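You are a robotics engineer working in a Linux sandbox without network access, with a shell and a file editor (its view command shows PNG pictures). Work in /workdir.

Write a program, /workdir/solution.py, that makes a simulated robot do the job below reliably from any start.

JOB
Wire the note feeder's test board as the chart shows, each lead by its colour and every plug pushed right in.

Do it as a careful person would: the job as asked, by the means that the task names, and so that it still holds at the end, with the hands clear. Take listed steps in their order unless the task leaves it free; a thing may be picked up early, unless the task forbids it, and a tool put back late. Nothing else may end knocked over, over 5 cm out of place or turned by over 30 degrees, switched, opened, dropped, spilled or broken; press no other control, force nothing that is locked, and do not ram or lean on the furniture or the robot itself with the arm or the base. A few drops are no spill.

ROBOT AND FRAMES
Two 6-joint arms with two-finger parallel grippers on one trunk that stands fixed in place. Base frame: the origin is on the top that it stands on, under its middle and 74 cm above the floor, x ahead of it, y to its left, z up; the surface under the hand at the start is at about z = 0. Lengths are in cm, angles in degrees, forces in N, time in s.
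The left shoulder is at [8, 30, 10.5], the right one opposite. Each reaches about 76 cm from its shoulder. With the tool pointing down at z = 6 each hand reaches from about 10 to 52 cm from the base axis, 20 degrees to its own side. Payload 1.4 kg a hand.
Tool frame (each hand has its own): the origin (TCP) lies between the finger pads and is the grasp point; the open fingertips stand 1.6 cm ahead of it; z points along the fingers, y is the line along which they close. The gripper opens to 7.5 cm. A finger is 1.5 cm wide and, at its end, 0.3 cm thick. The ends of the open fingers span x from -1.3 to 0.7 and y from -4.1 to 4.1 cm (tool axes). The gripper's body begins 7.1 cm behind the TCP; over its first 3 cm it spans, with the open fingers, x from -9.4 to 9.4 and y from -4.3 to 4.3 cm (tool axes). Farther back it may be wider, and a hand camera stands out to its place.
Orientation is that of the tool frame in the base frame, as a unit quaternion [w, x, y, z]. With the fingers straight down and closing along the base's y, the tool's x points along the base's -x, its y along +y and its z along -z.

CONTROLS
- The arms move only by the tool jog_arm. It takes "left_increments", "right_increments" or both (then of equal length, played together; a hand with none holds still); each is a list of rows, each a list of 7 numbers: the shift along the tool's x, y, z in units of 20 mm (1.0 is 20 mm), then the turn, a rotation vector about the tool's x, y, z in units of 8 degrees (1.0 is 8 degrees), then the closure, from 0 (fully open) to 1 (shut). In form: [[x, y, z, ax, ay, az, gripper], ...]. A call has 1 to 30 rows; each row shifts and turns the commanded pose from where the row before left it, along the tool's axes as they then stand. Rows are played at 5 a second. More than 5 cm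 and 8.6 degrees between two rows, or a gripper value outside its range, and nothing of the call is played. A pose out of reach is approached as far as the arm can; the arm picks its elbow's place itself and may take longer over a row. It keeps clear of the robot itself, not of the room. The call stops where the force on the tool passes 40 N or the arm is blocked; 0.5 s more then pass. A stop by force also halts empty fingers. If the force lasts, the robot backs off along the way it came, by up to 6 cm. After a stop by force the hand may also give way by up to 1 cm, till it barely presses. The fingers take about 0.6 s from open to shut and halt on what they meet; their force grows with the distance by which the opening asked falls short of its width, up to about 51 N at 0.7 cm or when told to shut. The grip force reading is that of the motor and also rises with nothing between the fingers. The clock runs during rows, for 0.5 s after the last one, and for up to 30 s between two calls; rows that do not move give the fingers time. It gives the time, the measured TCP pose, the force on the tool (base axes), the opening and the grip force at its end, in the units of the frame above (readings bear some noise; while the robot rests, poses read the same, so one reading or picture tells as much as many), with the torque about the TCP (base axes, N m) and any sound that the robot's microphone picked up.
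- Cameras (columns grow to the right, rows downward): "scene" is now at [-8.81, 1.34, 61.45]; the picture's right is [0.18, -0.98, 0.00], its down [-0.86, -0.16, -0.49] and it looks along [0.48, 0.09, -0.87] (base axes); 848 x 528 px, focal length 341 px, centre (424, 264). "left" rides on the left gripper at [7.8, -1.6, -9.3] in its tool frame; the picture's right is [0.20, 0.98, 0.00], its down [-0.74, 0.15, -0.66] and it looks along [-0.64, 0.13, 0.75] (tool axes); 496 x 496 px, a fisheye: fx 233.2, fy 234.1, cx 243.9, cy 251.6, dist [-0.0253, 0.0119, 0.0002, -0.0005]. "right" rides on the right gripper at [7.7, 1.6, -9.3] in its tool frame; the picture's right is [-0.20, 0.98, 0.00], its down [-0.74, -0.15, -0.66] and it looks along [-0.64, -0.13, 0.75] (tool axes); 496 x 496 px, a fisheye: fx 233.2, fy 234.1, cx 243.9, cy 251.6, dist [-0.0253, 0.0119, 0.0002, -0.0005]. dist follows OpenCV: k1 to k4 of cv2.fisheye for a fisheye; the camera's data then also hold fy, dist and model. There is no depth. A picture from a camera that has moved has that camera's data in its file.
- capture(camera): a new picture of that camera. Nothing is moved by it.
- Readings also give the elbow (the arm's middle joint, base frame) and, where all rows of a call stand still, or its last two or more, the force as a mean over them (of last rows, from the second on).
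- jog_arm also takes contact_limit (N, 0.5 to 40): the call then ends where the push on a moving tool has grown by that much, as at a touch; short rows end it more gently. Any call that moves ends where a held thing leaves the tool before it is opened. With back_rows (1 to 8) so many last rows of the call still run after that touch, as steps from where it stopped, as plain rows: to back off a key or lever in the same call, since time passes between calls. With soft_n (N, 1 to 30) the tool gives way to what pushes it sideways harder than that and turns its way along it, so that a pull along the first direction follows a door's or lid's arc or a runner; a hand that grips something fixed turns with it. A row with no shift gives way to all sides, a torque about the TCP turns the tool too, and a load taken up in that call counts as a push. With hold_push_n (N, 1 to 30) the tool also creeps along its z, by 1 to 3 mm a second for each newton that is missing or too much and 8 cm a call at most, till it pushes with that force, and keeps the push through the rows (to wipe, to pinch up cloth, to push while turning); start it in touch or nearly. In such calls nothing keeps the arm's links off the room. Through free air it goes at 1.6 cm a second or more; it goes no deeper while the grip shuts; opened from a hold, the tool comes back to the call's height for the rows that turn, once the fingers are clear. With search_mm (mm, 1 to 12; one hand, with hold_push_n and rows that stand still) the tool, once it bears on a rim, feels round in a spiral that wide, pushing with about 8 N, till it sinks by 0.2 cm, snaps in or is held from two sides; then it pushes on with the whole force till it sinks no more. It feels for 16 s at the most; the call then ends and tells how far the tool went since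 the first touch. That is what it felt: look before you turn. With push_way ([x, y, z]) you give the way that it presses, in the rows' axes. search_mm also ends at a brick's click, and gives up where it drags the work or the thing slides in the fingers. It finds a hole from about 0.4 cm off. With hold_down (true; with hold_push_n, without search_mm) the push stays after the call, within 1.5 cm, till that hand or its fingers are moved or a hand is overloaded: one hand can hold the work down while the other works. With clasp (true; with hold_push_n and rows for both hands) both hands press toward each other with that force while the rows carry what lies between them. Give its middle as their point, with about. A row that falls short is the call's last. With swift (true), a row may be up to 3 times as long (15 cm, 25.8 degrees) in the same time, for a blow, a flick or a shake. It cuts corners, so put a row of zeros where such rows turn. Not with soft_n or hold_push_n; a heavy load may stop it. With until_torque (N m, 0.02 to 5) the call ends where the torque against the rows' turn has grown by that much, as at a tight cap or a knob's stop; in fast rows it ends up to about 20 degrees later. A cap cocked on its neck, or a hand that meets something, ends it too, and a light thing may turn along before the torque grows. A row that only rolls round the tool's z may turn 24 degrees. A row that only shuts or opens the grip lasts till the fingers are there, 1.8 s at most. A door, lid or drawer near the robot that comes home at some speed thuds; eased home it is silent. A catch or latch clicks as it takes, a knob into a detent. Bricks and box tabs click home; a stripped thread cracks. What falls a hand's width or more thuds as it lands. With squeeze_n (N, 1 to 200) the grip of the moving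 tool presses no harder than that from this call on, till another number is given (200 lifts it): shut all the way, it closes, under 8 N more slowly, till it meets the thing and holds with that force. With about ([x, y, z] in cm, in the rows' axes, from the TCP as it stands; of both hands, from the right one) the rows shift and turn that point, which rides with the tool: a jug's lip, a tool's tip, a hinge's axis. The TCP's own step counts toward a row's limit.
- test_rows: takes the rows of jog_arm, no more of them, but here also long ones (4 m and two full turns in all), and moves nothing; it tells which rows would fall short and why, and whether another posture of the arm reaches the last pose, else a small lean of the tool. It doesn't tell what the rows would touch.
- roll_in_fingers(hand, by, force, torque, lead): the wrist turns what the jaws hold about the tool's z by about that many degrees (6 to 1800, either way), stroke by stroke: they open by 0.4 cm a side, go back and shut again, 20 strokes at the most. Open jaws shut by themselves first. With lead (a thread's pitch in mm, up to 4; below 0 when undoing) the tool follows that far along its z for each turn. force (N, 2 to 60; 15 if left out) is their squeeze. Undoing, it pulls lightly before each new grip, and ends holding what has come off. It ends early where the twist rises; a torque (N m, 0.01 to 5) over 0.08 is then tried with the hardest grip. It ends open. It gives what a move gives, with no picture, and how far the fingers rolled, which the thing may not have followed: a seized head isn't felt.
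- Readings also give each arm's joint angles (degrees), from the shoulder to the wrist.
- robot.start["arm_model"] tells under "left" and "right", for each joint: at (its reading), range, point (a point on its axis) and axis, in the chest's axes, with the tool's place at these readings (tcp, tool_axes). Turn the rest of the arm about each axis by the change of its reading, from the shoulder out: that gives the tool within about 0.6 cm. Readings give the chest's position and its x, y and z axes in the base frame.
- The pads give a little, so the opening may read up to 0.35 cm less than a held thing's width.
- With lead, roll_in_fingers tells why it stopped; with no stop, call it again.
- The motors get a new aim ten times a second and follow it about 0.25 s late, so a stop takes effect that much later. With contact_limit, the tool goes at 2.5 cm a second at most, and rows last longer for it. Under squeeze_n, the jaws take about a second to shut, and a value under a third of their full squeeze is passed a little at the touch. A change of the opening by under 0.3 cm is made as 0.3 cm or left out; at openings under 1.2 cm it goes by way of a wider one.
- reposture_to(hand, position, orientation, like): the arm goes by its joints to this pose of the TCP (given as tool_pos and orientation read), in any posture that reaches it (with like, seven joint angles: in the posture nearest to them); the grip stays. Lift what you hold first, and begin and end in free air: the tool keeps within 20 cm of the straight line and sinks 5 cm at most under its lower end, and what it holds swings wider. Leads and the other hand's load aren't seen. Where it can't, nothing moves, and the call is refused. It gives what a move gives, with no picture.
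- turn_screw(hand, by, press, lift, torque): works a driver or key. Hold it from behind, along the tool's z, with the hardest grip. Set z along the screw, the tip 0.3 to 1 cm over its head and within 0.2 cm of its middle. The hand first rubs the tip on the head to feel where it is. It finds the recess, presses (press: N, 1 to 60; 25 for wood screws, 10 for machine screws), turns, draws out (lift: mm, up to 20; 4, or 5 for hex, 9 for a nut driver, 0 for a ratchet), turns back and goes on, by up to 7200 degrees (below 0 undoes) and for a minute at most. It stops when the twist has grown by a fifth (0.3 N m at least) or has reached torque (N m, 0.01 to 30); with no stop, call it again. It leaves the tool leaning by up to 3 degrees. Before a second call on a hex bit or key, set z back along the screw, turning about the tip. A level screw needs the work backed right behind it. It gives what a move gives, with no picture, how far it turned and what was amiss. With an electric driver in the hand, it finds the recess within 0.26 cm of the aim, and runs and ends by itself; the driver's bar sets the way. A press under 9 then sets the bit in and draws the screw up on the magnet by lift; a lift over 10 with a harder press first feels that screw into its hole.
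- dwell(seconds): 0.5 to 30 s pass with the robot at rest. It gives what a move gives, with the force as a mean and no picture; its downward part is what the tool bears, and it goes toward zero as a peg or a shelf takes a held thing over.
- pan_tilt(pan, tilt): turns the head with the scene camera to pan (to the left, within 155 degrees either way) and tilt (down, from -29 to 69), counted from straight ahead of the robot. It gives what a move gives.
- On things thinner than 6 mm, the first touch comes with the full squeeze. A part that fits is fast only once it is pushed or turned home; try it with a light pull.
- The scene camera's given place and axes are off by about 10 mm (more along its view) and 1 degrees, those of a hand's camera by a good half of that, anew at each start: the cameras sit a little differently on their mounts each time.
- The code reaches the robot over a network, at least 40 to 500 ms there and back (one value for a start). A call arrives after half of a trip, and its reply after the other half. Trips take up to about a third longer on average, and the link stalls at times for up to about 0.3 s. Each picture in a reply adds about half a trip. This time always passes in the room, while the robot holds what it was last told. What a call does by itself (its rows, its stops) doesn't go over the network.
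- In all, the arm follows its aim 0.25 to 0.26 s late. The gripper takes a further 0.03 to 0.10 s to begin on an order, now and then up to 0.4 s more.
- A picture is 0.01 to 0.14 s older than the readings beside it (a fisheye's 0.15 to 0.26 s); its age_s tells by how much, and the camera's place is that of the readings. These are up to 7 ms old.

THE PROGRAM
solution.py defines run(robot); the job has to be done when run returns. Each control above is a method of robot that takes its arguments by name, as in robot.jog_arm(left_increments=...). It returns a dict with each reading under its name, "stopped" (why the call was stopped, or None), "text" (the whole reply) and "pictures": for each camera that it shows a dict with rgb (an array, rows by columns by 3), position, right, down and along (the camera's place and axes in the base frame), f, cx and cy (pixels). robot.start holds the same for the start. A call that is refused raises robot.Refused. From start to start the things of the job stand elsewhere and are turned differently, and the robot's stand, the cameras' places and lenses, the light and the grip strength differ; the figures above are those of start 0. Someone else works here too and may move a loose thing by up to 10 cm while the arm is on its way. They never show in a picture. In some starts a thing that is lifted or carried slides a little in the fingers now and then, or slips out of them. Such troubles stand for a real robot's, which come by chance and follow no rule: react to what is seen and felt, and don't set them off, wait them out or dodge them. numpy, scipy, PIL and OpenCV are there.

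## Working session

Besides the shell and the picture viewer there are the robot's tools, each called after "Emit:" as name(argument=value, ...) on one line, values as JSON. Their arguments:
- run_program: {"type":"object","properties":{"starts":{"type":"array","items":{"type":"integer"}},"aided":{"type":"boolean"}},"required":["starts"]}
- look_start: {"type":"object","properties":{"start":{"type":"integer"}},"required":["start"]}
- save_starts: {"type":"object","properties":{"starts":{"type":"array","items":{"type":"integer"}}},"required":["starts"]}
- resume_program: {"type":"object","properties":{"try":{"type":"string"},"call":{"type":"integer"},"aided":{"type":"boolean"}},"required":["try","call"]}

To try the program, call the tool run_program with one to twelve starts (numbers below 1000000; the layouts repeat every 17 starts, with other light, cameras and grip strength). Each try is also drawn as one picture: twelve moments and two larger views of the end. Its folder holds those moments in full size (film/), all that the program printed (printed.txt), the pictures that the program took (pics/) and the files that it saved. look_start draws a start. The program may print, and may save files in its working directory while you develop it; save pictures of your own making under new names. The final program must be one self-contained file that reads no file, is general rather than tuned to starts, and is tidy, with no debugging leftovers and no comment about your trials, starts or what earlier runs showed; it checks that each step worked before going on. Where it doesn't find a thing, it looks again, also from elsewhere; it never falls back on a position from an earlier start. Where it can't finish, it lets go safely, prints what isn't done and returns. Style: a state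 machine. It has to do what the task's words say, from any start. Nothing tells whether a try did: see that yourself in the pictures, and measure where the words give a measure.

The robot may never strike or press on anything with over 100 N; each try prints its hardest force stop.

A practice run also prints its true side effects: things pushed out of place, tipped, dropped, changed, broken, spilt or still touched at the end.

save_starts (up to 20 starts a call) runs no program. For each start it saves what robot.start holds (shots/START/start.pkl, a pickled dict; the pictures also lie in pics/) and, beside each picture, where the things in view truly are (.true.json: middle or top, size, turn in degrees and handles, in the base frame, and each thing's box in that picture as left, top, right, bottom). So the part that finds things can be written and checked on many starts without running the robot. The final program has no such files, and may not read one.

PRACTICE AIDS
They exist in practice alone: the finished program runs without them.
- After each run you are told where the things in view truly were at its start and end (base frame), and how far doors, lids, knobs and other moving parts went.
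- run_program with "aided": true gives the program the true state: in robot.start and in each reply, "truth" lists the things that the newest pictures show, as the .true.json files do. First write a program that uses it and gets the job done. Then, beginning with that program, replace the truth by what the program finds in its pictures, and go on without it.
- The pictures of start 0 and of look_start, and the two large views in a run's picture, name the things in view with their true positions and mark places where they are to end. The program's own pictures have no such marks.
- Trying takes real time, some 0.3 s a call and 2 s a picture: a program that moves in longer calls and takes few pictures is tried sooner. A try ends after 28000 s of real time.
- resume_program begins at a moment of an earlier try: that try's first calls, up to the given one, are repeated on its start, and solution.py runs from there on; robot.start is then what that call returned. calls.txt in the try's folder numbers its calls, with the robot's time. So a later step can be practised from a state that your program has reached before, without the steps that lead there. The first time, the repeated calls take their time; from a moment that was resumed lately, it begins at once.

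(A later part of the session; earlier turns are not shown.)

View /tmp/m0.png

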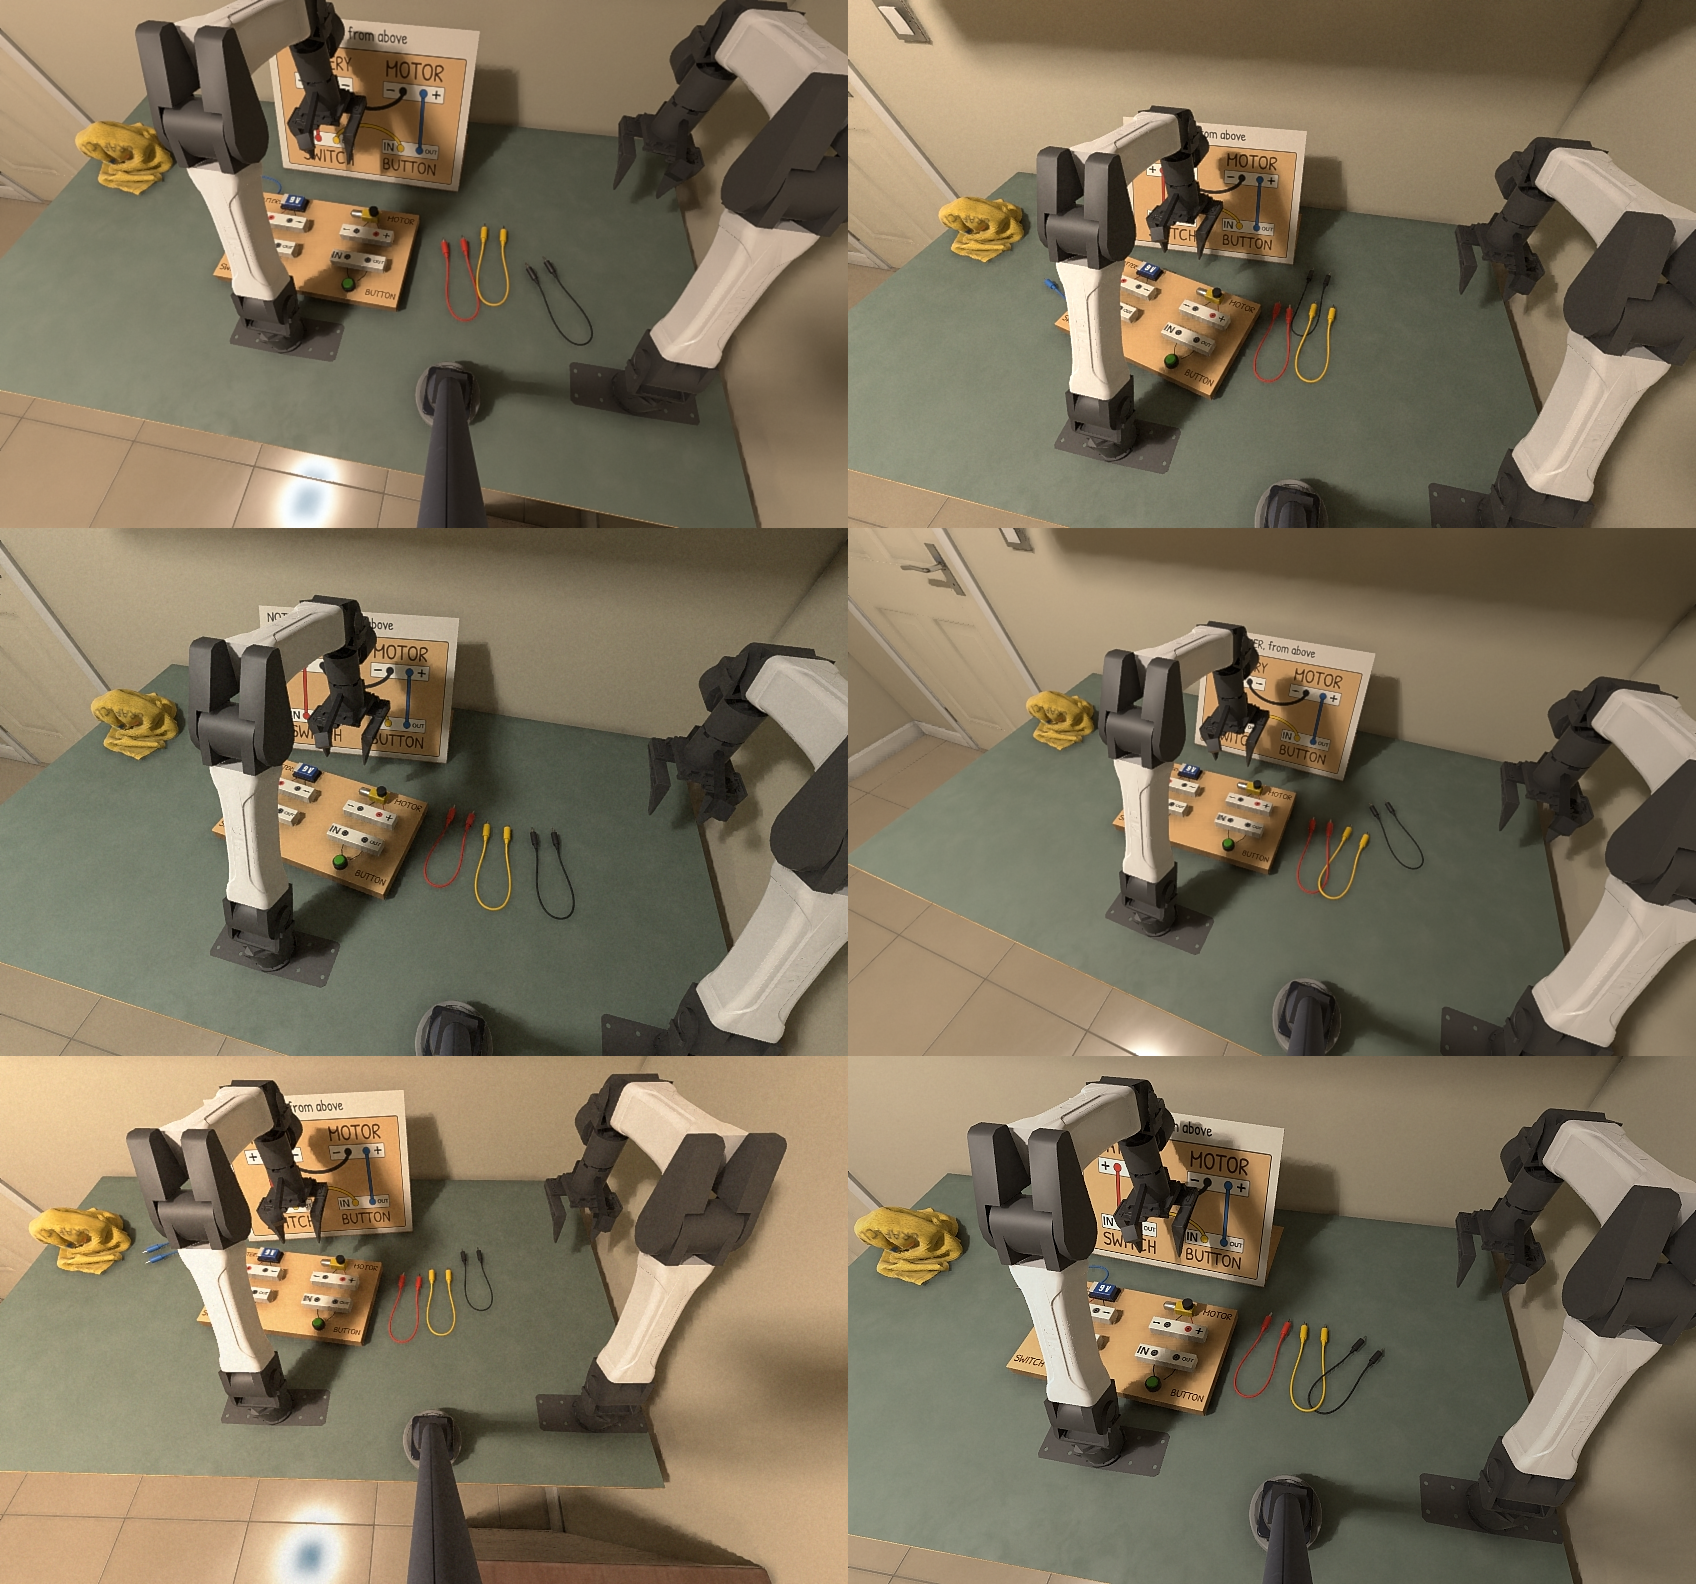

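View /tmp/m1.png

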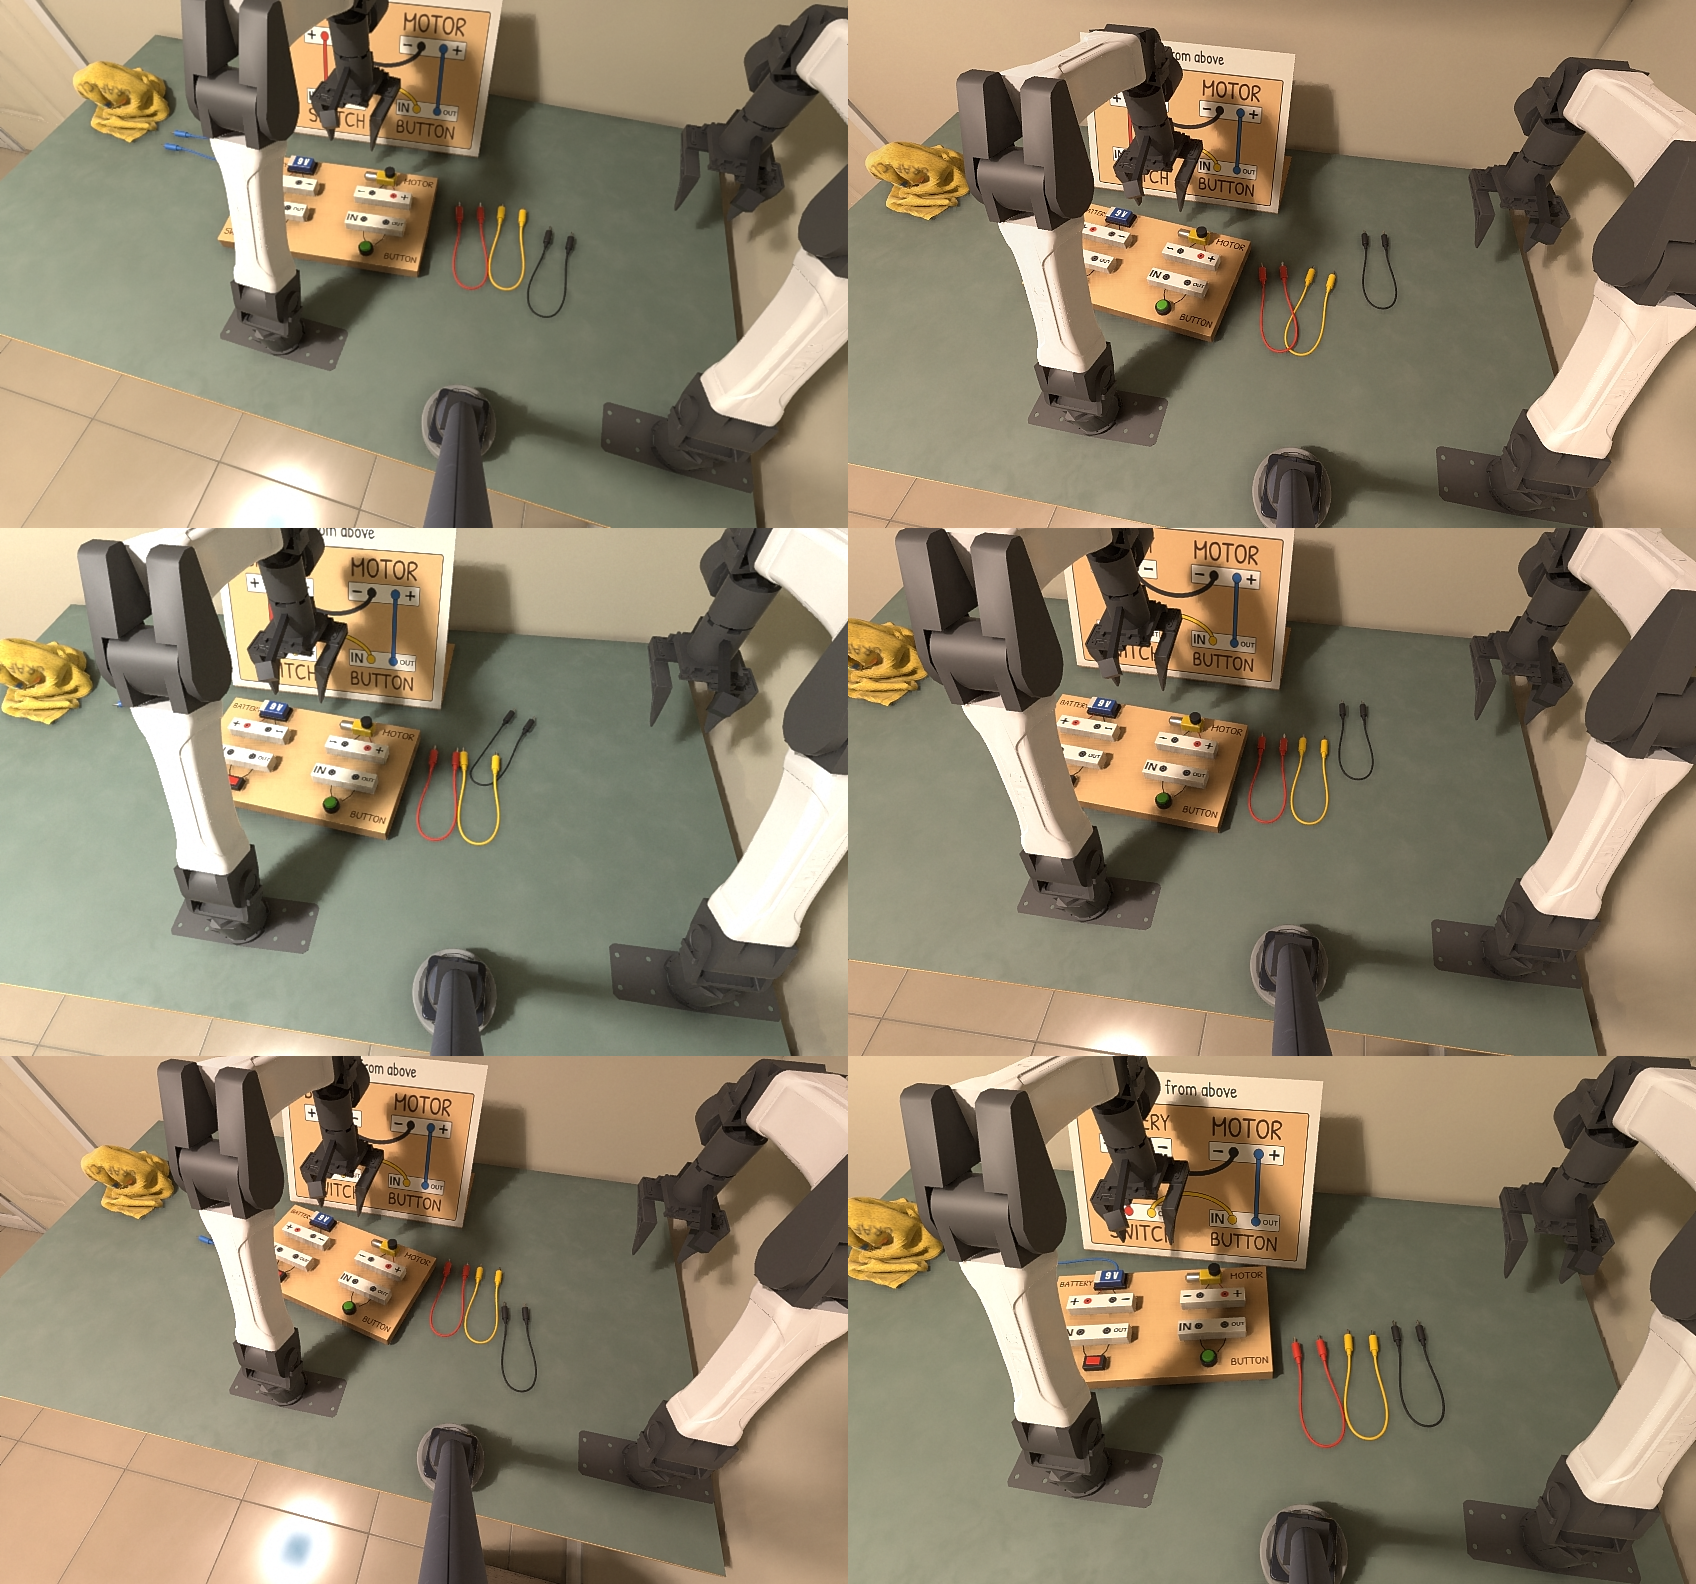

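View /tmp/m2.png

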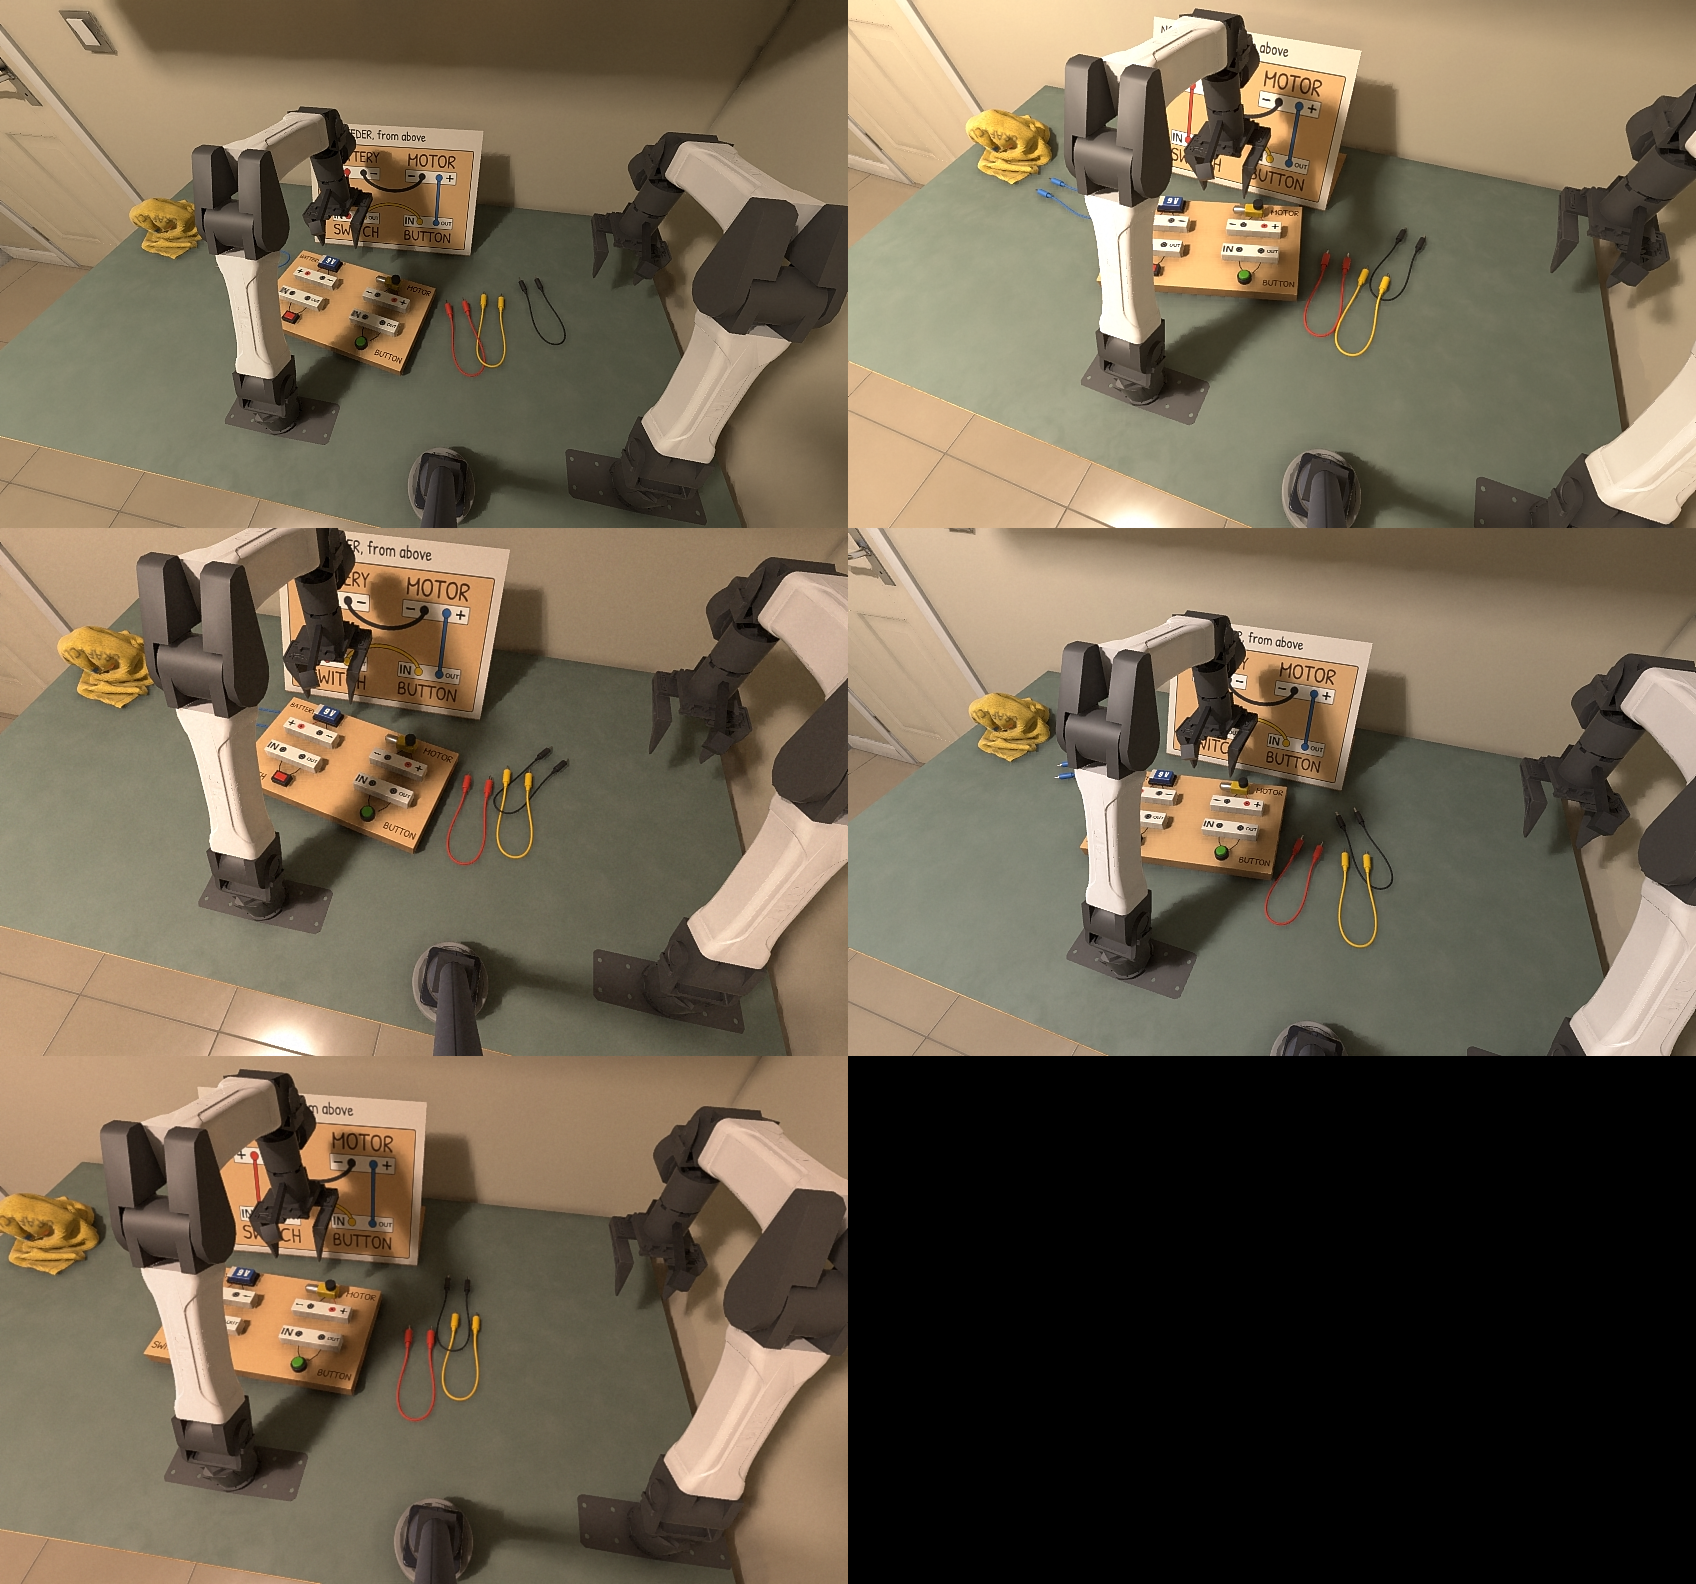

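```bash
cd /workdir; python3 -c "
from PIL import Image
im=Image.new('RGB',(1500,1000))
a=Image.open('shots/2/pics/000_scene.png'); im.paste(a.crop((620,110,820,330)).resize((700,770),Image.LANCZOS),(0,0))
a=Image.open('shots/8/pics/000_scene.png'); im.paste(a.crop((210,50,420,330)).resize((750,1000),Image.LANCZOS),(720,0))
im.save('/tmp/z.png')
"
```

```text
(no output)
```

View /tmp/z.png

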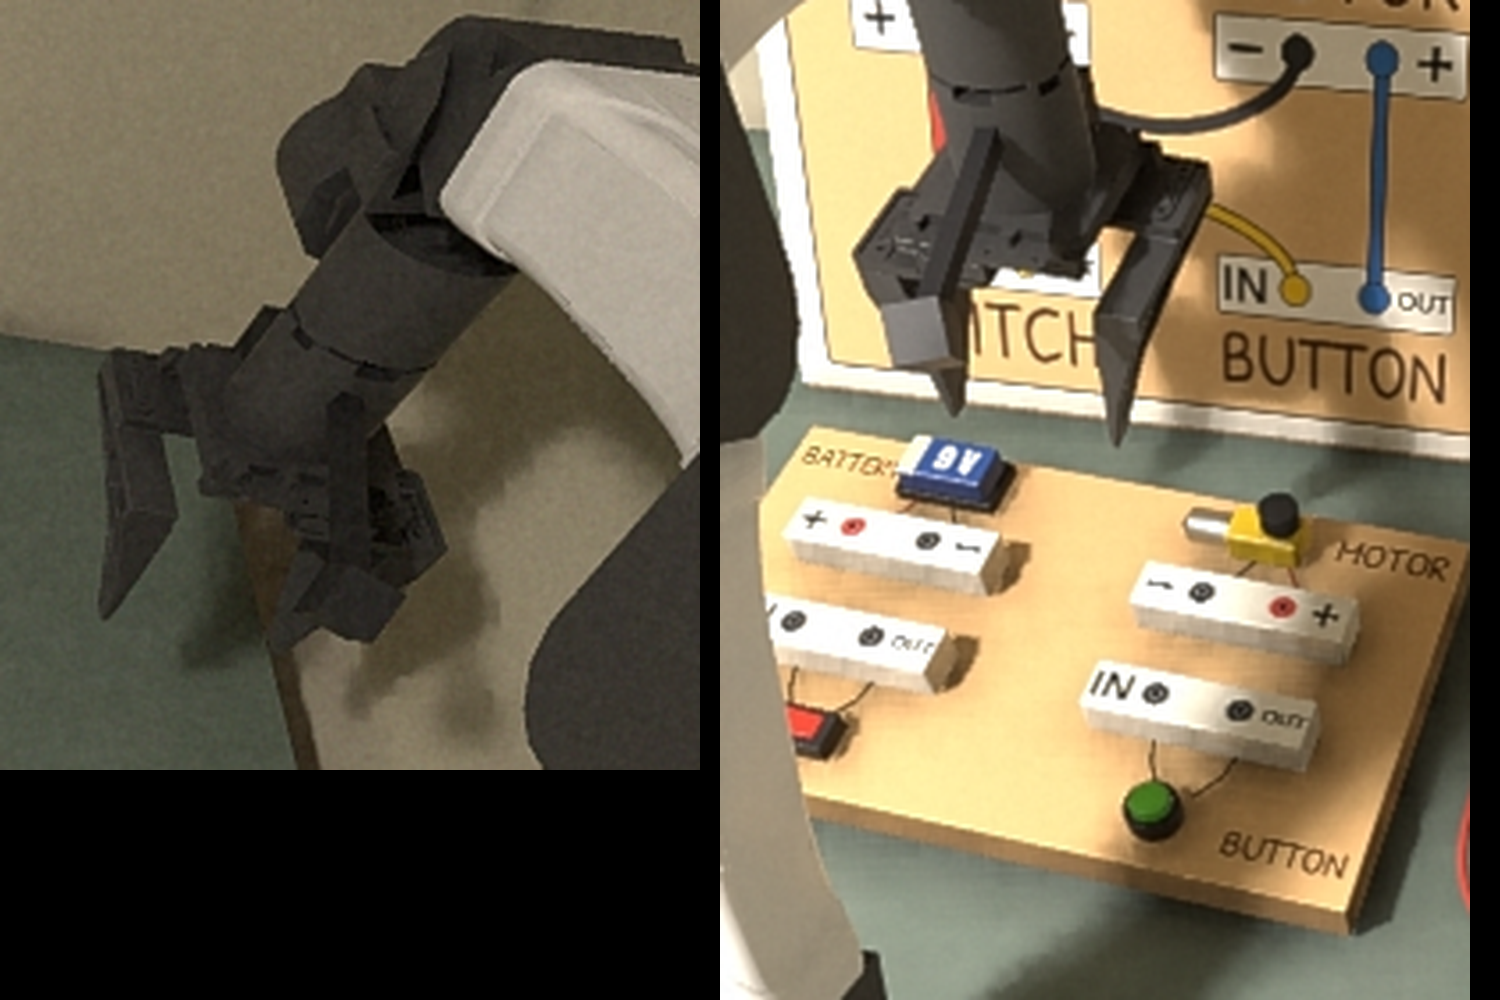

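```bash
mkdir -p /workdir/dev && cd /workdir/dev && cat > lib0.py <<'EOF'
import math, time, pickle
import numpy as np
import cv2
from scipy.spatial.transform import Rotation as Rot

def unit(v):
    v=np.asarray(v,float); return v/np.linalg.norm(v)
def quat_R(q):
    return Rot.from_quat([q[1],q[2],q[3],q[0]]).as_matrix()
def rv(v): return Rot.from_rotvec(v).as_matrix()
def frame(z,x):
    z=unit(z); x=unit(np.asarray(x,float)-np.dot(x,z)*z)
    return np.column_stack([x,np.cross(z,x),z])
DOWN=np.array([0,0,-1.])
def az(a): return np.array([math.cos(math.radians(a)),math.sin(math.radians(a)),0.])

class Chain:
    def __init__(s,m,chest):
        k=[0,1,3,4,5,6]
        s.at=np.radians(np.array(m['at'])[k]); s.rng=np.radians(np.array(m['range'])[k])
        s.pt=np.array(m['point'])[k]+chest; s.ax=np.array([unit(m['axis'][i]) for i in k])
        s.tcp=np.array(m['tcp'])+chest; s.R0=Rot.from_matrix(np.array(m['tool_axes']).T).as_matrix()
    def fk(s,q):
        R=np.eye(3); t=np.zeros(3); P=[];A=[]
        for i in range(6):
            P.append(R@s.pt[i]+t); A.append(R@s.ax[i])
            Ri=cv2.Rodrigues(s.ax[i]*(q[i]-s.at[i]))[0]
            t=t+R@(s.pt[i]-Ri@s.pt[i]); R=R@Ri
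        return R@s.tcp+t,R@s.R0,np.array(P),np.array(A)
    def ik(s,p,R,q0=None,n=40):
        q=np.array(s.at if q0 is None else q0,float)
        for _ in range(n):
            t,Rt,P,A=s.fk(q)
            e=np.r_[p-t,15*cv2.Rodrigues(R@Rt.T)[0].ravel()]
            if np.linalg.norm(e)<0.02: return q,True
            J=np.vstack([np.cross(A,t-P).T,15*A.T])
            d=J.T@np.linalg.solve(J@J.T+0.5*np.eye(6),e)
            q=q+d*min(1,0.4/np.abs(d).max())
        return q,False
    def margin(s,q): return np.degrees(np.minimum(q-s.rng[:,0],s.rng[:,1]-q))

class Bot:
    def __init__(s,robot):
        s.r=robot; s.last=robot.start; s.log=[]
        s.cmd={h:s.pose(h) for h in('left','right')}; s.grip={h:max(0,1-s.last[h+'_width']/7.5) for h in('left','right')}
        s.n=0
    def pose(s,h): return np.array(s.last[h+'_tool_pos'],float),quat_R(s.last[h+'_orientation'])
    def rows(s,h,p,R,step=2.5,rstep=7,g=None):
        p0,R0=s.cmd[h]; g=s.grip[h] if g is None else g
        w=Rot.from_matrix(R0.T@R).as_rotvec()
        n=max(1,int(math.ceil(max(np.linalg.norm(p-p0)/step,np.degrees(np.linalg.norm(w))/rstep))))
        out=[]
        for i in range(n):
            Ri=R0@rv(w*i/n)
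            out.append([*(Ri.T@(p-p0)/n/2),*(np.degrees(w)/n/8),g])
        return out
    def go(s,h,p,R,step=2.5,rstep=7,g=None,tail=0,**kw):
        p=np.asarray(p,float)
        rows=s.rows(h,p,R,step,rstep,g)
        if g is not None: s.grip[h]=g
        rows+= [[0]*6+[s.grip[h]]]*tail
        for i in range(0,len(rows),30):
            s.call('jog_arm',**{h+'_increments':[[float(x) for x in r] for r in rows[i:i+30]]},**kw)
            if s.last['stopped']: break
        s.cmd[h]=(p,R)
        pm,Rm=s.pose(h)
        print(f"go {h} t={s.last['time']} to {p.round(2)} err {(pm-p).round(2)} rot {np.degrees(Rot.from_matrix(Rm@R.T).as_rotvec()).round(1)} F {s.last[h+'_force']} w {s.last[h+'_width']} q {s.last[h+'_joint angles']} stop {s.last['stopped']}")
        return s.last
    def call(s,name,**kw):
        t=time.time()
        r=getattr(s.r,name)(**kw); s.n+=1
        if 'left_tool_pos' in r: s.last=r
        s.log.append((name,kw,{k:v for k,v in r.items()},time.time()-t))
        return r
    def cap(s,c): return s.call('capture',camera=c)
    def save(s,name='log.pkl'): pickle.dump(s.log,open(name,'wb'))
EOF
cat > kin1.py <<'EOF'
from lib0 import *
d=pickle.load(open('../shots/0/start.pkl','rb'))
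C={h:Chain(d['arm_model'][h],np.array(d['chest position'])) for h in('left','right')}
def tryit(h,p,R):
    c=C[h]; best=None
    for r in (0,-1.6,1.6):
        q0=c.at.copy(); q0[5]=r
        q,ok=c.ik(np.array(p,float),R,q0)
        q=(q+np.pi)%(2*np.pi)-np.pi
        if ok and (best is None or c.margin(q).min()>c.margin(best).min()): best=q
    return None if best is None else (np.degrees(best).round(0),c.margin(best).min().round(0))
def pick(yaw,a,sx):
    dd=az(yaw); a=math.radians(a)
    return frame(math.cos(a)*DOWN+math.sin(a)*dd, sx*dd)
def ins(haz,a,sx):
    a=math.radians(a)
    return frame(math.sin(a)*DOWN+math.cos(a)*az(haz), sx*DOWN)
if __name__=='__main__':
  for sx,a in((-1,35),(1,55)):
    print('pick',sx,a)
    for h,p in (('left',(37,3,1)),('left',(30,8,1)),('left',(45,-10,1)),('left',(40,62,1)),('left',(30,52,1)),('right',(37,3,1))):
        print(h,p,[(y,(lambda r: None if r is None else int(r[1]))(tryit(h,p,pick(y,a,sx)))) for y in range(-180,180,20)])
    print('ins',sx,a)
    for p in ((22,19,7),(35,19,7),(22,40,7),(35,42,7),(28,30,7)):
        print(p,[(y,(lambda r: None if r is None else int(r[1]))(tryit('left',p,ins(y,a,sx)))) for y in range(-180,180,20)])
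EOF
python3 kin1.py
```

```text
pick -1 35
left (37, 3, 1) [(-180, -31), (-160, -13), (-140, 8), (-120, 31), (-100, 51), (-80, 64), (-60, 58), (-40, 57), (-20, 59), (0, 63), (20, 49), (40, 29), (60, 5), (80, -15), (100, -33), (120, -48), (140, -61), (160, -47)]
left (30, 8, 1) [(-180, -31), (-160, -14), (-140, 7), (-120, 30), (-100, 50), (-80, 43), (-60, 38), (-40, 37), (-20, 39), (0, 44), (20, 49), (40, 24), (60, 1), (80, -18), (100, -35), (120, -50), (140, -60), (160, -46)]
left (45, -10, 1) [(-180, None), (-160, None), (-140, None), (-120, None), (-100, 30), (-80, 49), (-60, 58), (-40, 59), (-20, 53), (0, 40), (20, None), (40, None), (60, None), (80, None), (100, None), (120, None), (140, None), (160, None)]
left (40, 62, 1) [(-180, None), (-160, None), (-140, None), (-120, None), (-100, None), (-80, None), (-60, -3), (-40, 20), (-20, 41), (0, 58), (20, 68), (40, 72), (60, 70), (80, 62), (100, 47), (120, 27), (140, 5), (160, None)]
left (30, 52, 1) [(-180, -31), (-160, -46), (-140, -60), (-120, -50), (-100, -35), (-80, -18), (-60, 1), (-40, 24), (-20, 49), (0, 44), (20, 39), (40, 37), (60, 38), (80, 43), (100, 50), (120, 30), (140, 7), (160, -14)]
right (37, 3, 1) [(-180, None), (-160, None), (-140, None), (-120, None), (-100, None), (-80, None), (-60, -2), (-40, 19), (-20, 40), (0, 57), (20, 68), (40, 68), (60, 69), (80, 65), (100, 52), (120, 33), (140, 12), (160, -9)]
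ins -1 35
(22, 19, 7) [(-180, -9), (-160, -4), (-140, 4), (-120, 13), (-100, 25), (-80, 19), (-60, 5), (-40, -44), (-20, -15), (0, 11), (20, 26), (40, 19), (60, 9), (80, 0), (100, -6), (120, -11), (140, -13), (160, -12)]
(35, 19, 7) [(-180, -40), (-160, -29), (-140, -16), (-120, 0), (-100, 21), (-80, 29), (-60, -7), (-40, -38), (-20, -61), (0, -36), (20, -4), (40, 32), (60, 19), (80, -1), (100, -17), (120, -30), (140, -41), (160, -50)]
(22, 40, 7) [(-180, -9), (-160, -12), (-140, -12), (-120, -10), (-100, -5), (-80, 2), (-60, 10), (-40, 20), (-20, 24), (0, 10), (20, -18), (40, -31), (60, 7), (80, 21), (100, 23), (120, 12), (140, 3), (160, -4)]
(35, 42, 7) [(-180, -42), (-160, None), (-140, -46), (-120, -32), (-100, -19), (-80, -3), (-60, 17), (-40, 33), (-20, -2), (0, -34), (20, -59), (40, -40), (60, -11), (80, 25), (100, 23), (120, 1), (140, -15), (160, -29)]
(28, 30, 7) [(-180, -17), (-160, -16), (-140, -11), (-120, -4), (-100, 5), (-80, 18), (-60, 33), (-40, 15), (-20, -18), (0, -62), (20, -18), (40, 15), (60, 33), (80, 18), (100, 5), (120, -4), (140, -11), (160, -16)]
pick 1 55
left (37, 3, 1) [(-180, None), (-160, None), (-140, -6), (-120, 29), (-100, 14), (-80, -19), (-60, -43), (-40, -61), (-20, -41), (0, -16), (20, 18), (40, 25), (60, -10), (80, None), (100, None), (120, None), (140, None), (160, None)]
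left (30, 8, 1) [(-180, -24), (-160, -8), (-140, 10), (-120, 35), (-100, 23), (-80, -12), (-60, -41), (-40, -59), (-20, -35), (0, -4), (20, 32), (40, 28), (60, 5), (80, -13), (100, -28), (120, None), (140, None), (160, None)]
left (45, -10, 1) [(-180, None), (-160, None), (-140, None), (-120, None), (-100, -4), (-80, -31), (-60, -50), (-40, -57), (-20, -40), (0, -17), (20, 15), (40, None), (60, None), (80, None), (100, None), (120, None), (140, None), (160, None)]
left (40, 62, 1) [(-180, None), (-160, None), (-140, None), (-120, None), (-100, None), (-80, None), (-60, None), (-40, 12), (-20, 17), (0, -16), (20, -40), (40, -59), (60, -47), (80, -25), (100, 5), (120, 27), (140, None), (160, None)]
left (30, 52, 1) [(-180, -24), (-160, None), (-140, None), (-120, None), (-100, -28), (-80, -13), (-60, 5), (-40, 28), (-20, 32), (0, -4), (20, -35), (40, -59), (60, -41), (80, -12), (100, 23), (120, 35), (140, 10), (160, -8)]
right (37, 3, 1) [(-180, None), (-160, None), (-140, None), (-120, None), (-100, None), (-80, None), (-60, None), (-40, 7), (-20, 24), (0, -10), (20, -36), (40, -56), (60, -50), (80, -29), (100, 0), (120, 33), (140, -8), (160, None)]
ins 1 55
(22, 19, 7) [(-180, -40), (-160, -25), (-140, -8), (-120, 12), (-100, 27), (-80, 33), (-60, 29), (-40, 27), (-20, 28), (0, 31), (20, 33), (40, 22), (60, 3), (80, -16), (100, -32), (120, -46), (140, -59), (160, -53)]
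(35, 19, 7) [(-180, -48), (-160, -33), (-140, -16), (-120, 5), (-100, 25), (-80, 41), (-60, 49), (-40, 45), (-20, 43), (0, 45), (20, 50), (40, 39), (60, 24), (80, 3), (100, -17), (120, -34), (140, -49), (160, -61)]
(22, 40, 7) [(-180, -42), (-160, -54), (-140, -57), (-120, -44), (-100, -30), (-80, -14), (-60, 5), (-40, 23), (-20, 33), (0, 30), (20, 27), (40, 27), (60, 29), (80, 34), (100, 25), (120, 9), (140, -11), (160, -27)]
(35, 42, 7) [(-180, -46), (-160, -60), (-140, -50), (-120, -35), (-100, -18), (-80, 1), (-60, 23), (-40, 38), (-20, 51), (0, 46), (20, 44), (40, 45), (60, 49), (80, 42), (100, 27), (120, 6), (140, -14), (160, -31)]
(28, 30, 7) [(-180, -62), (-160, -49), (-140, -35), (-120, -19), (-100, -1), (-80, 21), (-60, 34), (-40, 35), (-20, 31), (0, 29), (20, 31), (40, 35), (60, 34), (80, 21), (100, -1), (120, -19), (140, -35), (160, -49)]
```

```bash
cd /workdir/dev && cat > e1.py <<'EOF'
def pick(yaw,a,sx):
    dd=az(yaw); a=math.radians(a)
    return frame(math.cos(a)*DOWN+math.sin(a)*dd, sx*dd)
def ins(haz,a,sx):
    a=math.radians(a)
    return frame(math.sin(a)*DOWN+math.cos(a)*az(haz), sx*DOWN)
def run(robot):
    b=Bot(robot)
    print([k for k in dir(robot) if not k.startswith('_')])
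    R0=pick(0,0,-1)
    r=b.go('left',[30,31,22],R0)
    print(r.keys(), list(r['pictures'].keys()) if r.get('pictures') else None); print(r['text'])
    r=b.cap('left'); print(r.keys()); print(r['text'])
    b.go('left',[26,31,16],R0); b.cap('left')
    b.go('left',[31,22,9],R0); b.cap('left')
    b.go('left',[31,38,9],R0); b.cap('left')
    b.go('left',[31,31,20],R0)
    b.go('left',[30,31,16],pick(90,41,1)); b.cap('left')
    b.go('left',[30,38,9],pick(90,41,1)); b.cap('left')
    b.go('left',[30,24,9],pick(90,41,1)); b.cap('left')
    b.go('left',[30,20,22],R0)
    b.go('left',[35,2,22],R0); b.cap('left'); b.cap('scene')
    b.go('left',[37,2,4],R0); b.cap('left')
    b.go('left',[37,2,15],R0)
    # right camera looks at left hand from the side
    b.go('right',[36,-20,15],pick(90,50,-1)); b.cap('right')
    b.go('left',[37,2,15],R0,g=1,tail=4); b.cap('right'); b.cap('left')
    b.go('left',[37,2,15],pick(-90,0,-1)); b.cap('right'); 
    b.go('left',[37,2,15],pick(-90,0,-1),g=0,tail=4); b.cap('right'); b.cap('scene')
    print([ (l[0],round(l[3],2)) for l in b.log])
    b.save()
EOF
cat lib0.py e1.py > ../solution.py
```

```text
(no output)
```

Emit:
run_program(starts=[2], aided=true)

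```text
start 2: the program ran to its end; ended at 45 s after 32 calls; force stops 1, the hardest at 50 N; side effects: none; picture: runs/002_start2/film.png
truly, at the start (base frame, cm): red lead middle [29.1, 7.1, 0.3]; red plug middle [38.8, 8.1, 0.6], turned 73.0 degrees; red plug middle [38.3, 4.1, 0.6], turned -85.0 degrees; yellow lead middle [27.2, -2.1, 0.3]; yellow plug middle [36.6, 0.6, 0.6], turned 83.0 degrees; yellow plug middle [36.9, -3.4, 0.6], turned -74.0 degrees; blue lead middle [41.1, 59.9, 0.3]; blue plug middle [43.9, 69.3, 0.6], turned 140.0 degrees; blue plug middle [47.4, 67.3, 0.6], turned -17.0 degrees; black lead middle [28.2, -12.6, 0.3]; black plug middle [37.1, -8.5, 0.6], turned 92.0 degrees; black plug middle [38.0, -12.4, 0.6], turned -65.0 degrees; test board middle [30.6, 32.2, 3.0], turned -97.0 degrees; wiring chart middle [59.9, 34.1, 13.3], turned -84.0 degrees
truly, at the end (base frame, cm): red lead middle [29.2, 7.1, 0.2]; red plug middle [39.0, 8.0, 0.8], turned 35.0 degrees; red plug middle [38.3, 4.1, 0.6], turned -79.0 degrees; yellow lead middle [27.2, -2.1, 0.3]; yellow plug middle [36.6, 0.6, 0.6], turned 83.0 degrees; yellow plug middle [36.9, -3.4, 0.6], turned -74.0 degrees; blue lead middle [41.1, 59.9, 0.3]; blue plug middle [43.9, 69.3, 0.6], turned 140.0 degrees; blue plug middle [47.4, 67.3, 0.6], turned -17.0 degrees; black lead middle [28.2, -12.6, 0.3]; black plug middle [37.1, -8.5, 0.6], turned 92.0 degrees; black plug middle [38.0, -12.4, 0.6], turned -65.0 degrees; test board middle [29.2, 26.0, 3.1], turned -66.0 degrees; wiring chart middle [59.9, 34.1, 13.3], turned -84.0 degrees
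.12] rot [-0.3  0.7  0.8] F [-0.3, -0.2, -0.7] w 7.51 q [25.8, 19.0, 0.0, 103.1, 79.4, 125.4, -56.8] stop None
go left t=17.1 to [30. 38.  9.] err [ 5.62 -2.04 -3.3 ] rot [-2.4 -2.5 -1.9] F [-1.9, -9.9, 15.9] w 7.51 q [15.3, 15.4, 0.0, 118.5, 54.2, 128.0, -72.9] stop None
go left t=19.7 to [30. 24.  9.] err [ 4.38  0.28 -3.73] rot [ 2.2  0.1 -0.2] F [-2.5, 3.6, 1.0] w 7.51 q [35.6, 32.3, 0.0, 99.6, 76.6, 123.8, -45.9] stop None
go left t=22.5 to [30. 20. 22.] err [  6.21   1.5  -15.26] rot [ 19.4  16.8 -53.9] F [3.0, 1.2, -10.7] w 7.51 q [28.4, 33.3, 0.0, 82.7, 81.1, 108.2, -23.6] stop None
go left t=25.0 to [35.  2. 22.] err [-11.35   5.7  -16.67] rot [ 18.5  17.8 -49.3] F [-2.1, 3.5, -0.3] w 7.51 q [54.7, 36.5, 0.0, 81.7, 85.8, 96.8, 6.1] stop None
go left t=27.7 to [37.  2.  4.] err [-13.6    7.55  -0.02] rot [ 21.9  15.8 -50.4] F [0.8, -0.5, 0.8] w 7.51 q [55.2, 33.7, 0.0, 89.8, 80.5, 100.7, 6.1] stop stopped in row 5 (left hand): the force on the tool passed its limit at 50 N (the readings are from after the stop); the commanded pose is now the measured one
go left t=29.5 to [37.  2. 15.] err [-12.96   5.91  -8.04] rot [ 20.9  14.4 -50.6] F [-2.8, 5.0, -1.0] w 7.51 q [55.7, 34.2, 0.0, 81.0, 87.3, 100.2, 6.4] stop None
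go right t=33.4 to [ 36. -20.  15.] err [-0.09  0.06  0.05] rot [-0.4 -0.4 -0.1] F [-2.6, 0.9, -1.7] w 7.51 q [0.5, 5.3, 0.0, 99.0, 74.5, 40.4, -89.0] stop None
go left t=36.2 to [37.  2. 15.] err [-12.95   5.86  -8.02] rot [ 20.9  14.6 -50.5] F [-1.3, 3.3, -0.3] w 0.0 q [55.7, 34.4, 0.0, 80.7, 87.5, 100.2, 6.5] stop None
go left t=40.8 to [37.  2. 15.] err [-13.08   5.72  -8.47] rot [ 21.4  15.4 -49.8] F [-0.2, -2.0, 0.0] w 0.0 q [63.7, 27.8, 0.0, 90.9, 86.0, 96.8, -75.4] stop None
go left t=43.7 to [37.  2. 15.] err [-13.1    5.69  -8.46] rot [ 21.4  15.5 -50.1] F [0.9, -1.4, -0.8] w 7.45 q [63.8, 27.7, 0.0, 90.9, 85.9, 96.7, -75.7] stop None
[('jog_arm', 1.02), ('capture', 0.83), ('jog_arm', 1.04), ('capture', 0.74), ('jog_arm', 1.54), ('capture', 1.01), ('jog_arm', 2.51), ('capture', 0.97), ('jog_arm', 1.9), ('jog_arm', 2.47), ('capture', 0.66), ('jog_arm', 1.31), ('capture', 0.89), ('jog_arm', 2.5), ('capture', 1.17), ('jog_arm', 3.01), ('jog_arm', 2.61), ('capture', 0.76), ('capture', 0.82), ('jog_arm', 2.2), ('capture', 0.79), ('jog_arm', 0.97), ('jog_arm', 2.4), ('capture', 0.9), ('jog_arm', 1.53), ('capture', 0.72), ('capture', 0.74), ('jog_arm', 2.53), ('capture', 0.82), ('jog_arm', 1.49), ('capture', 0.67), ('capture', 0.74)]
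```

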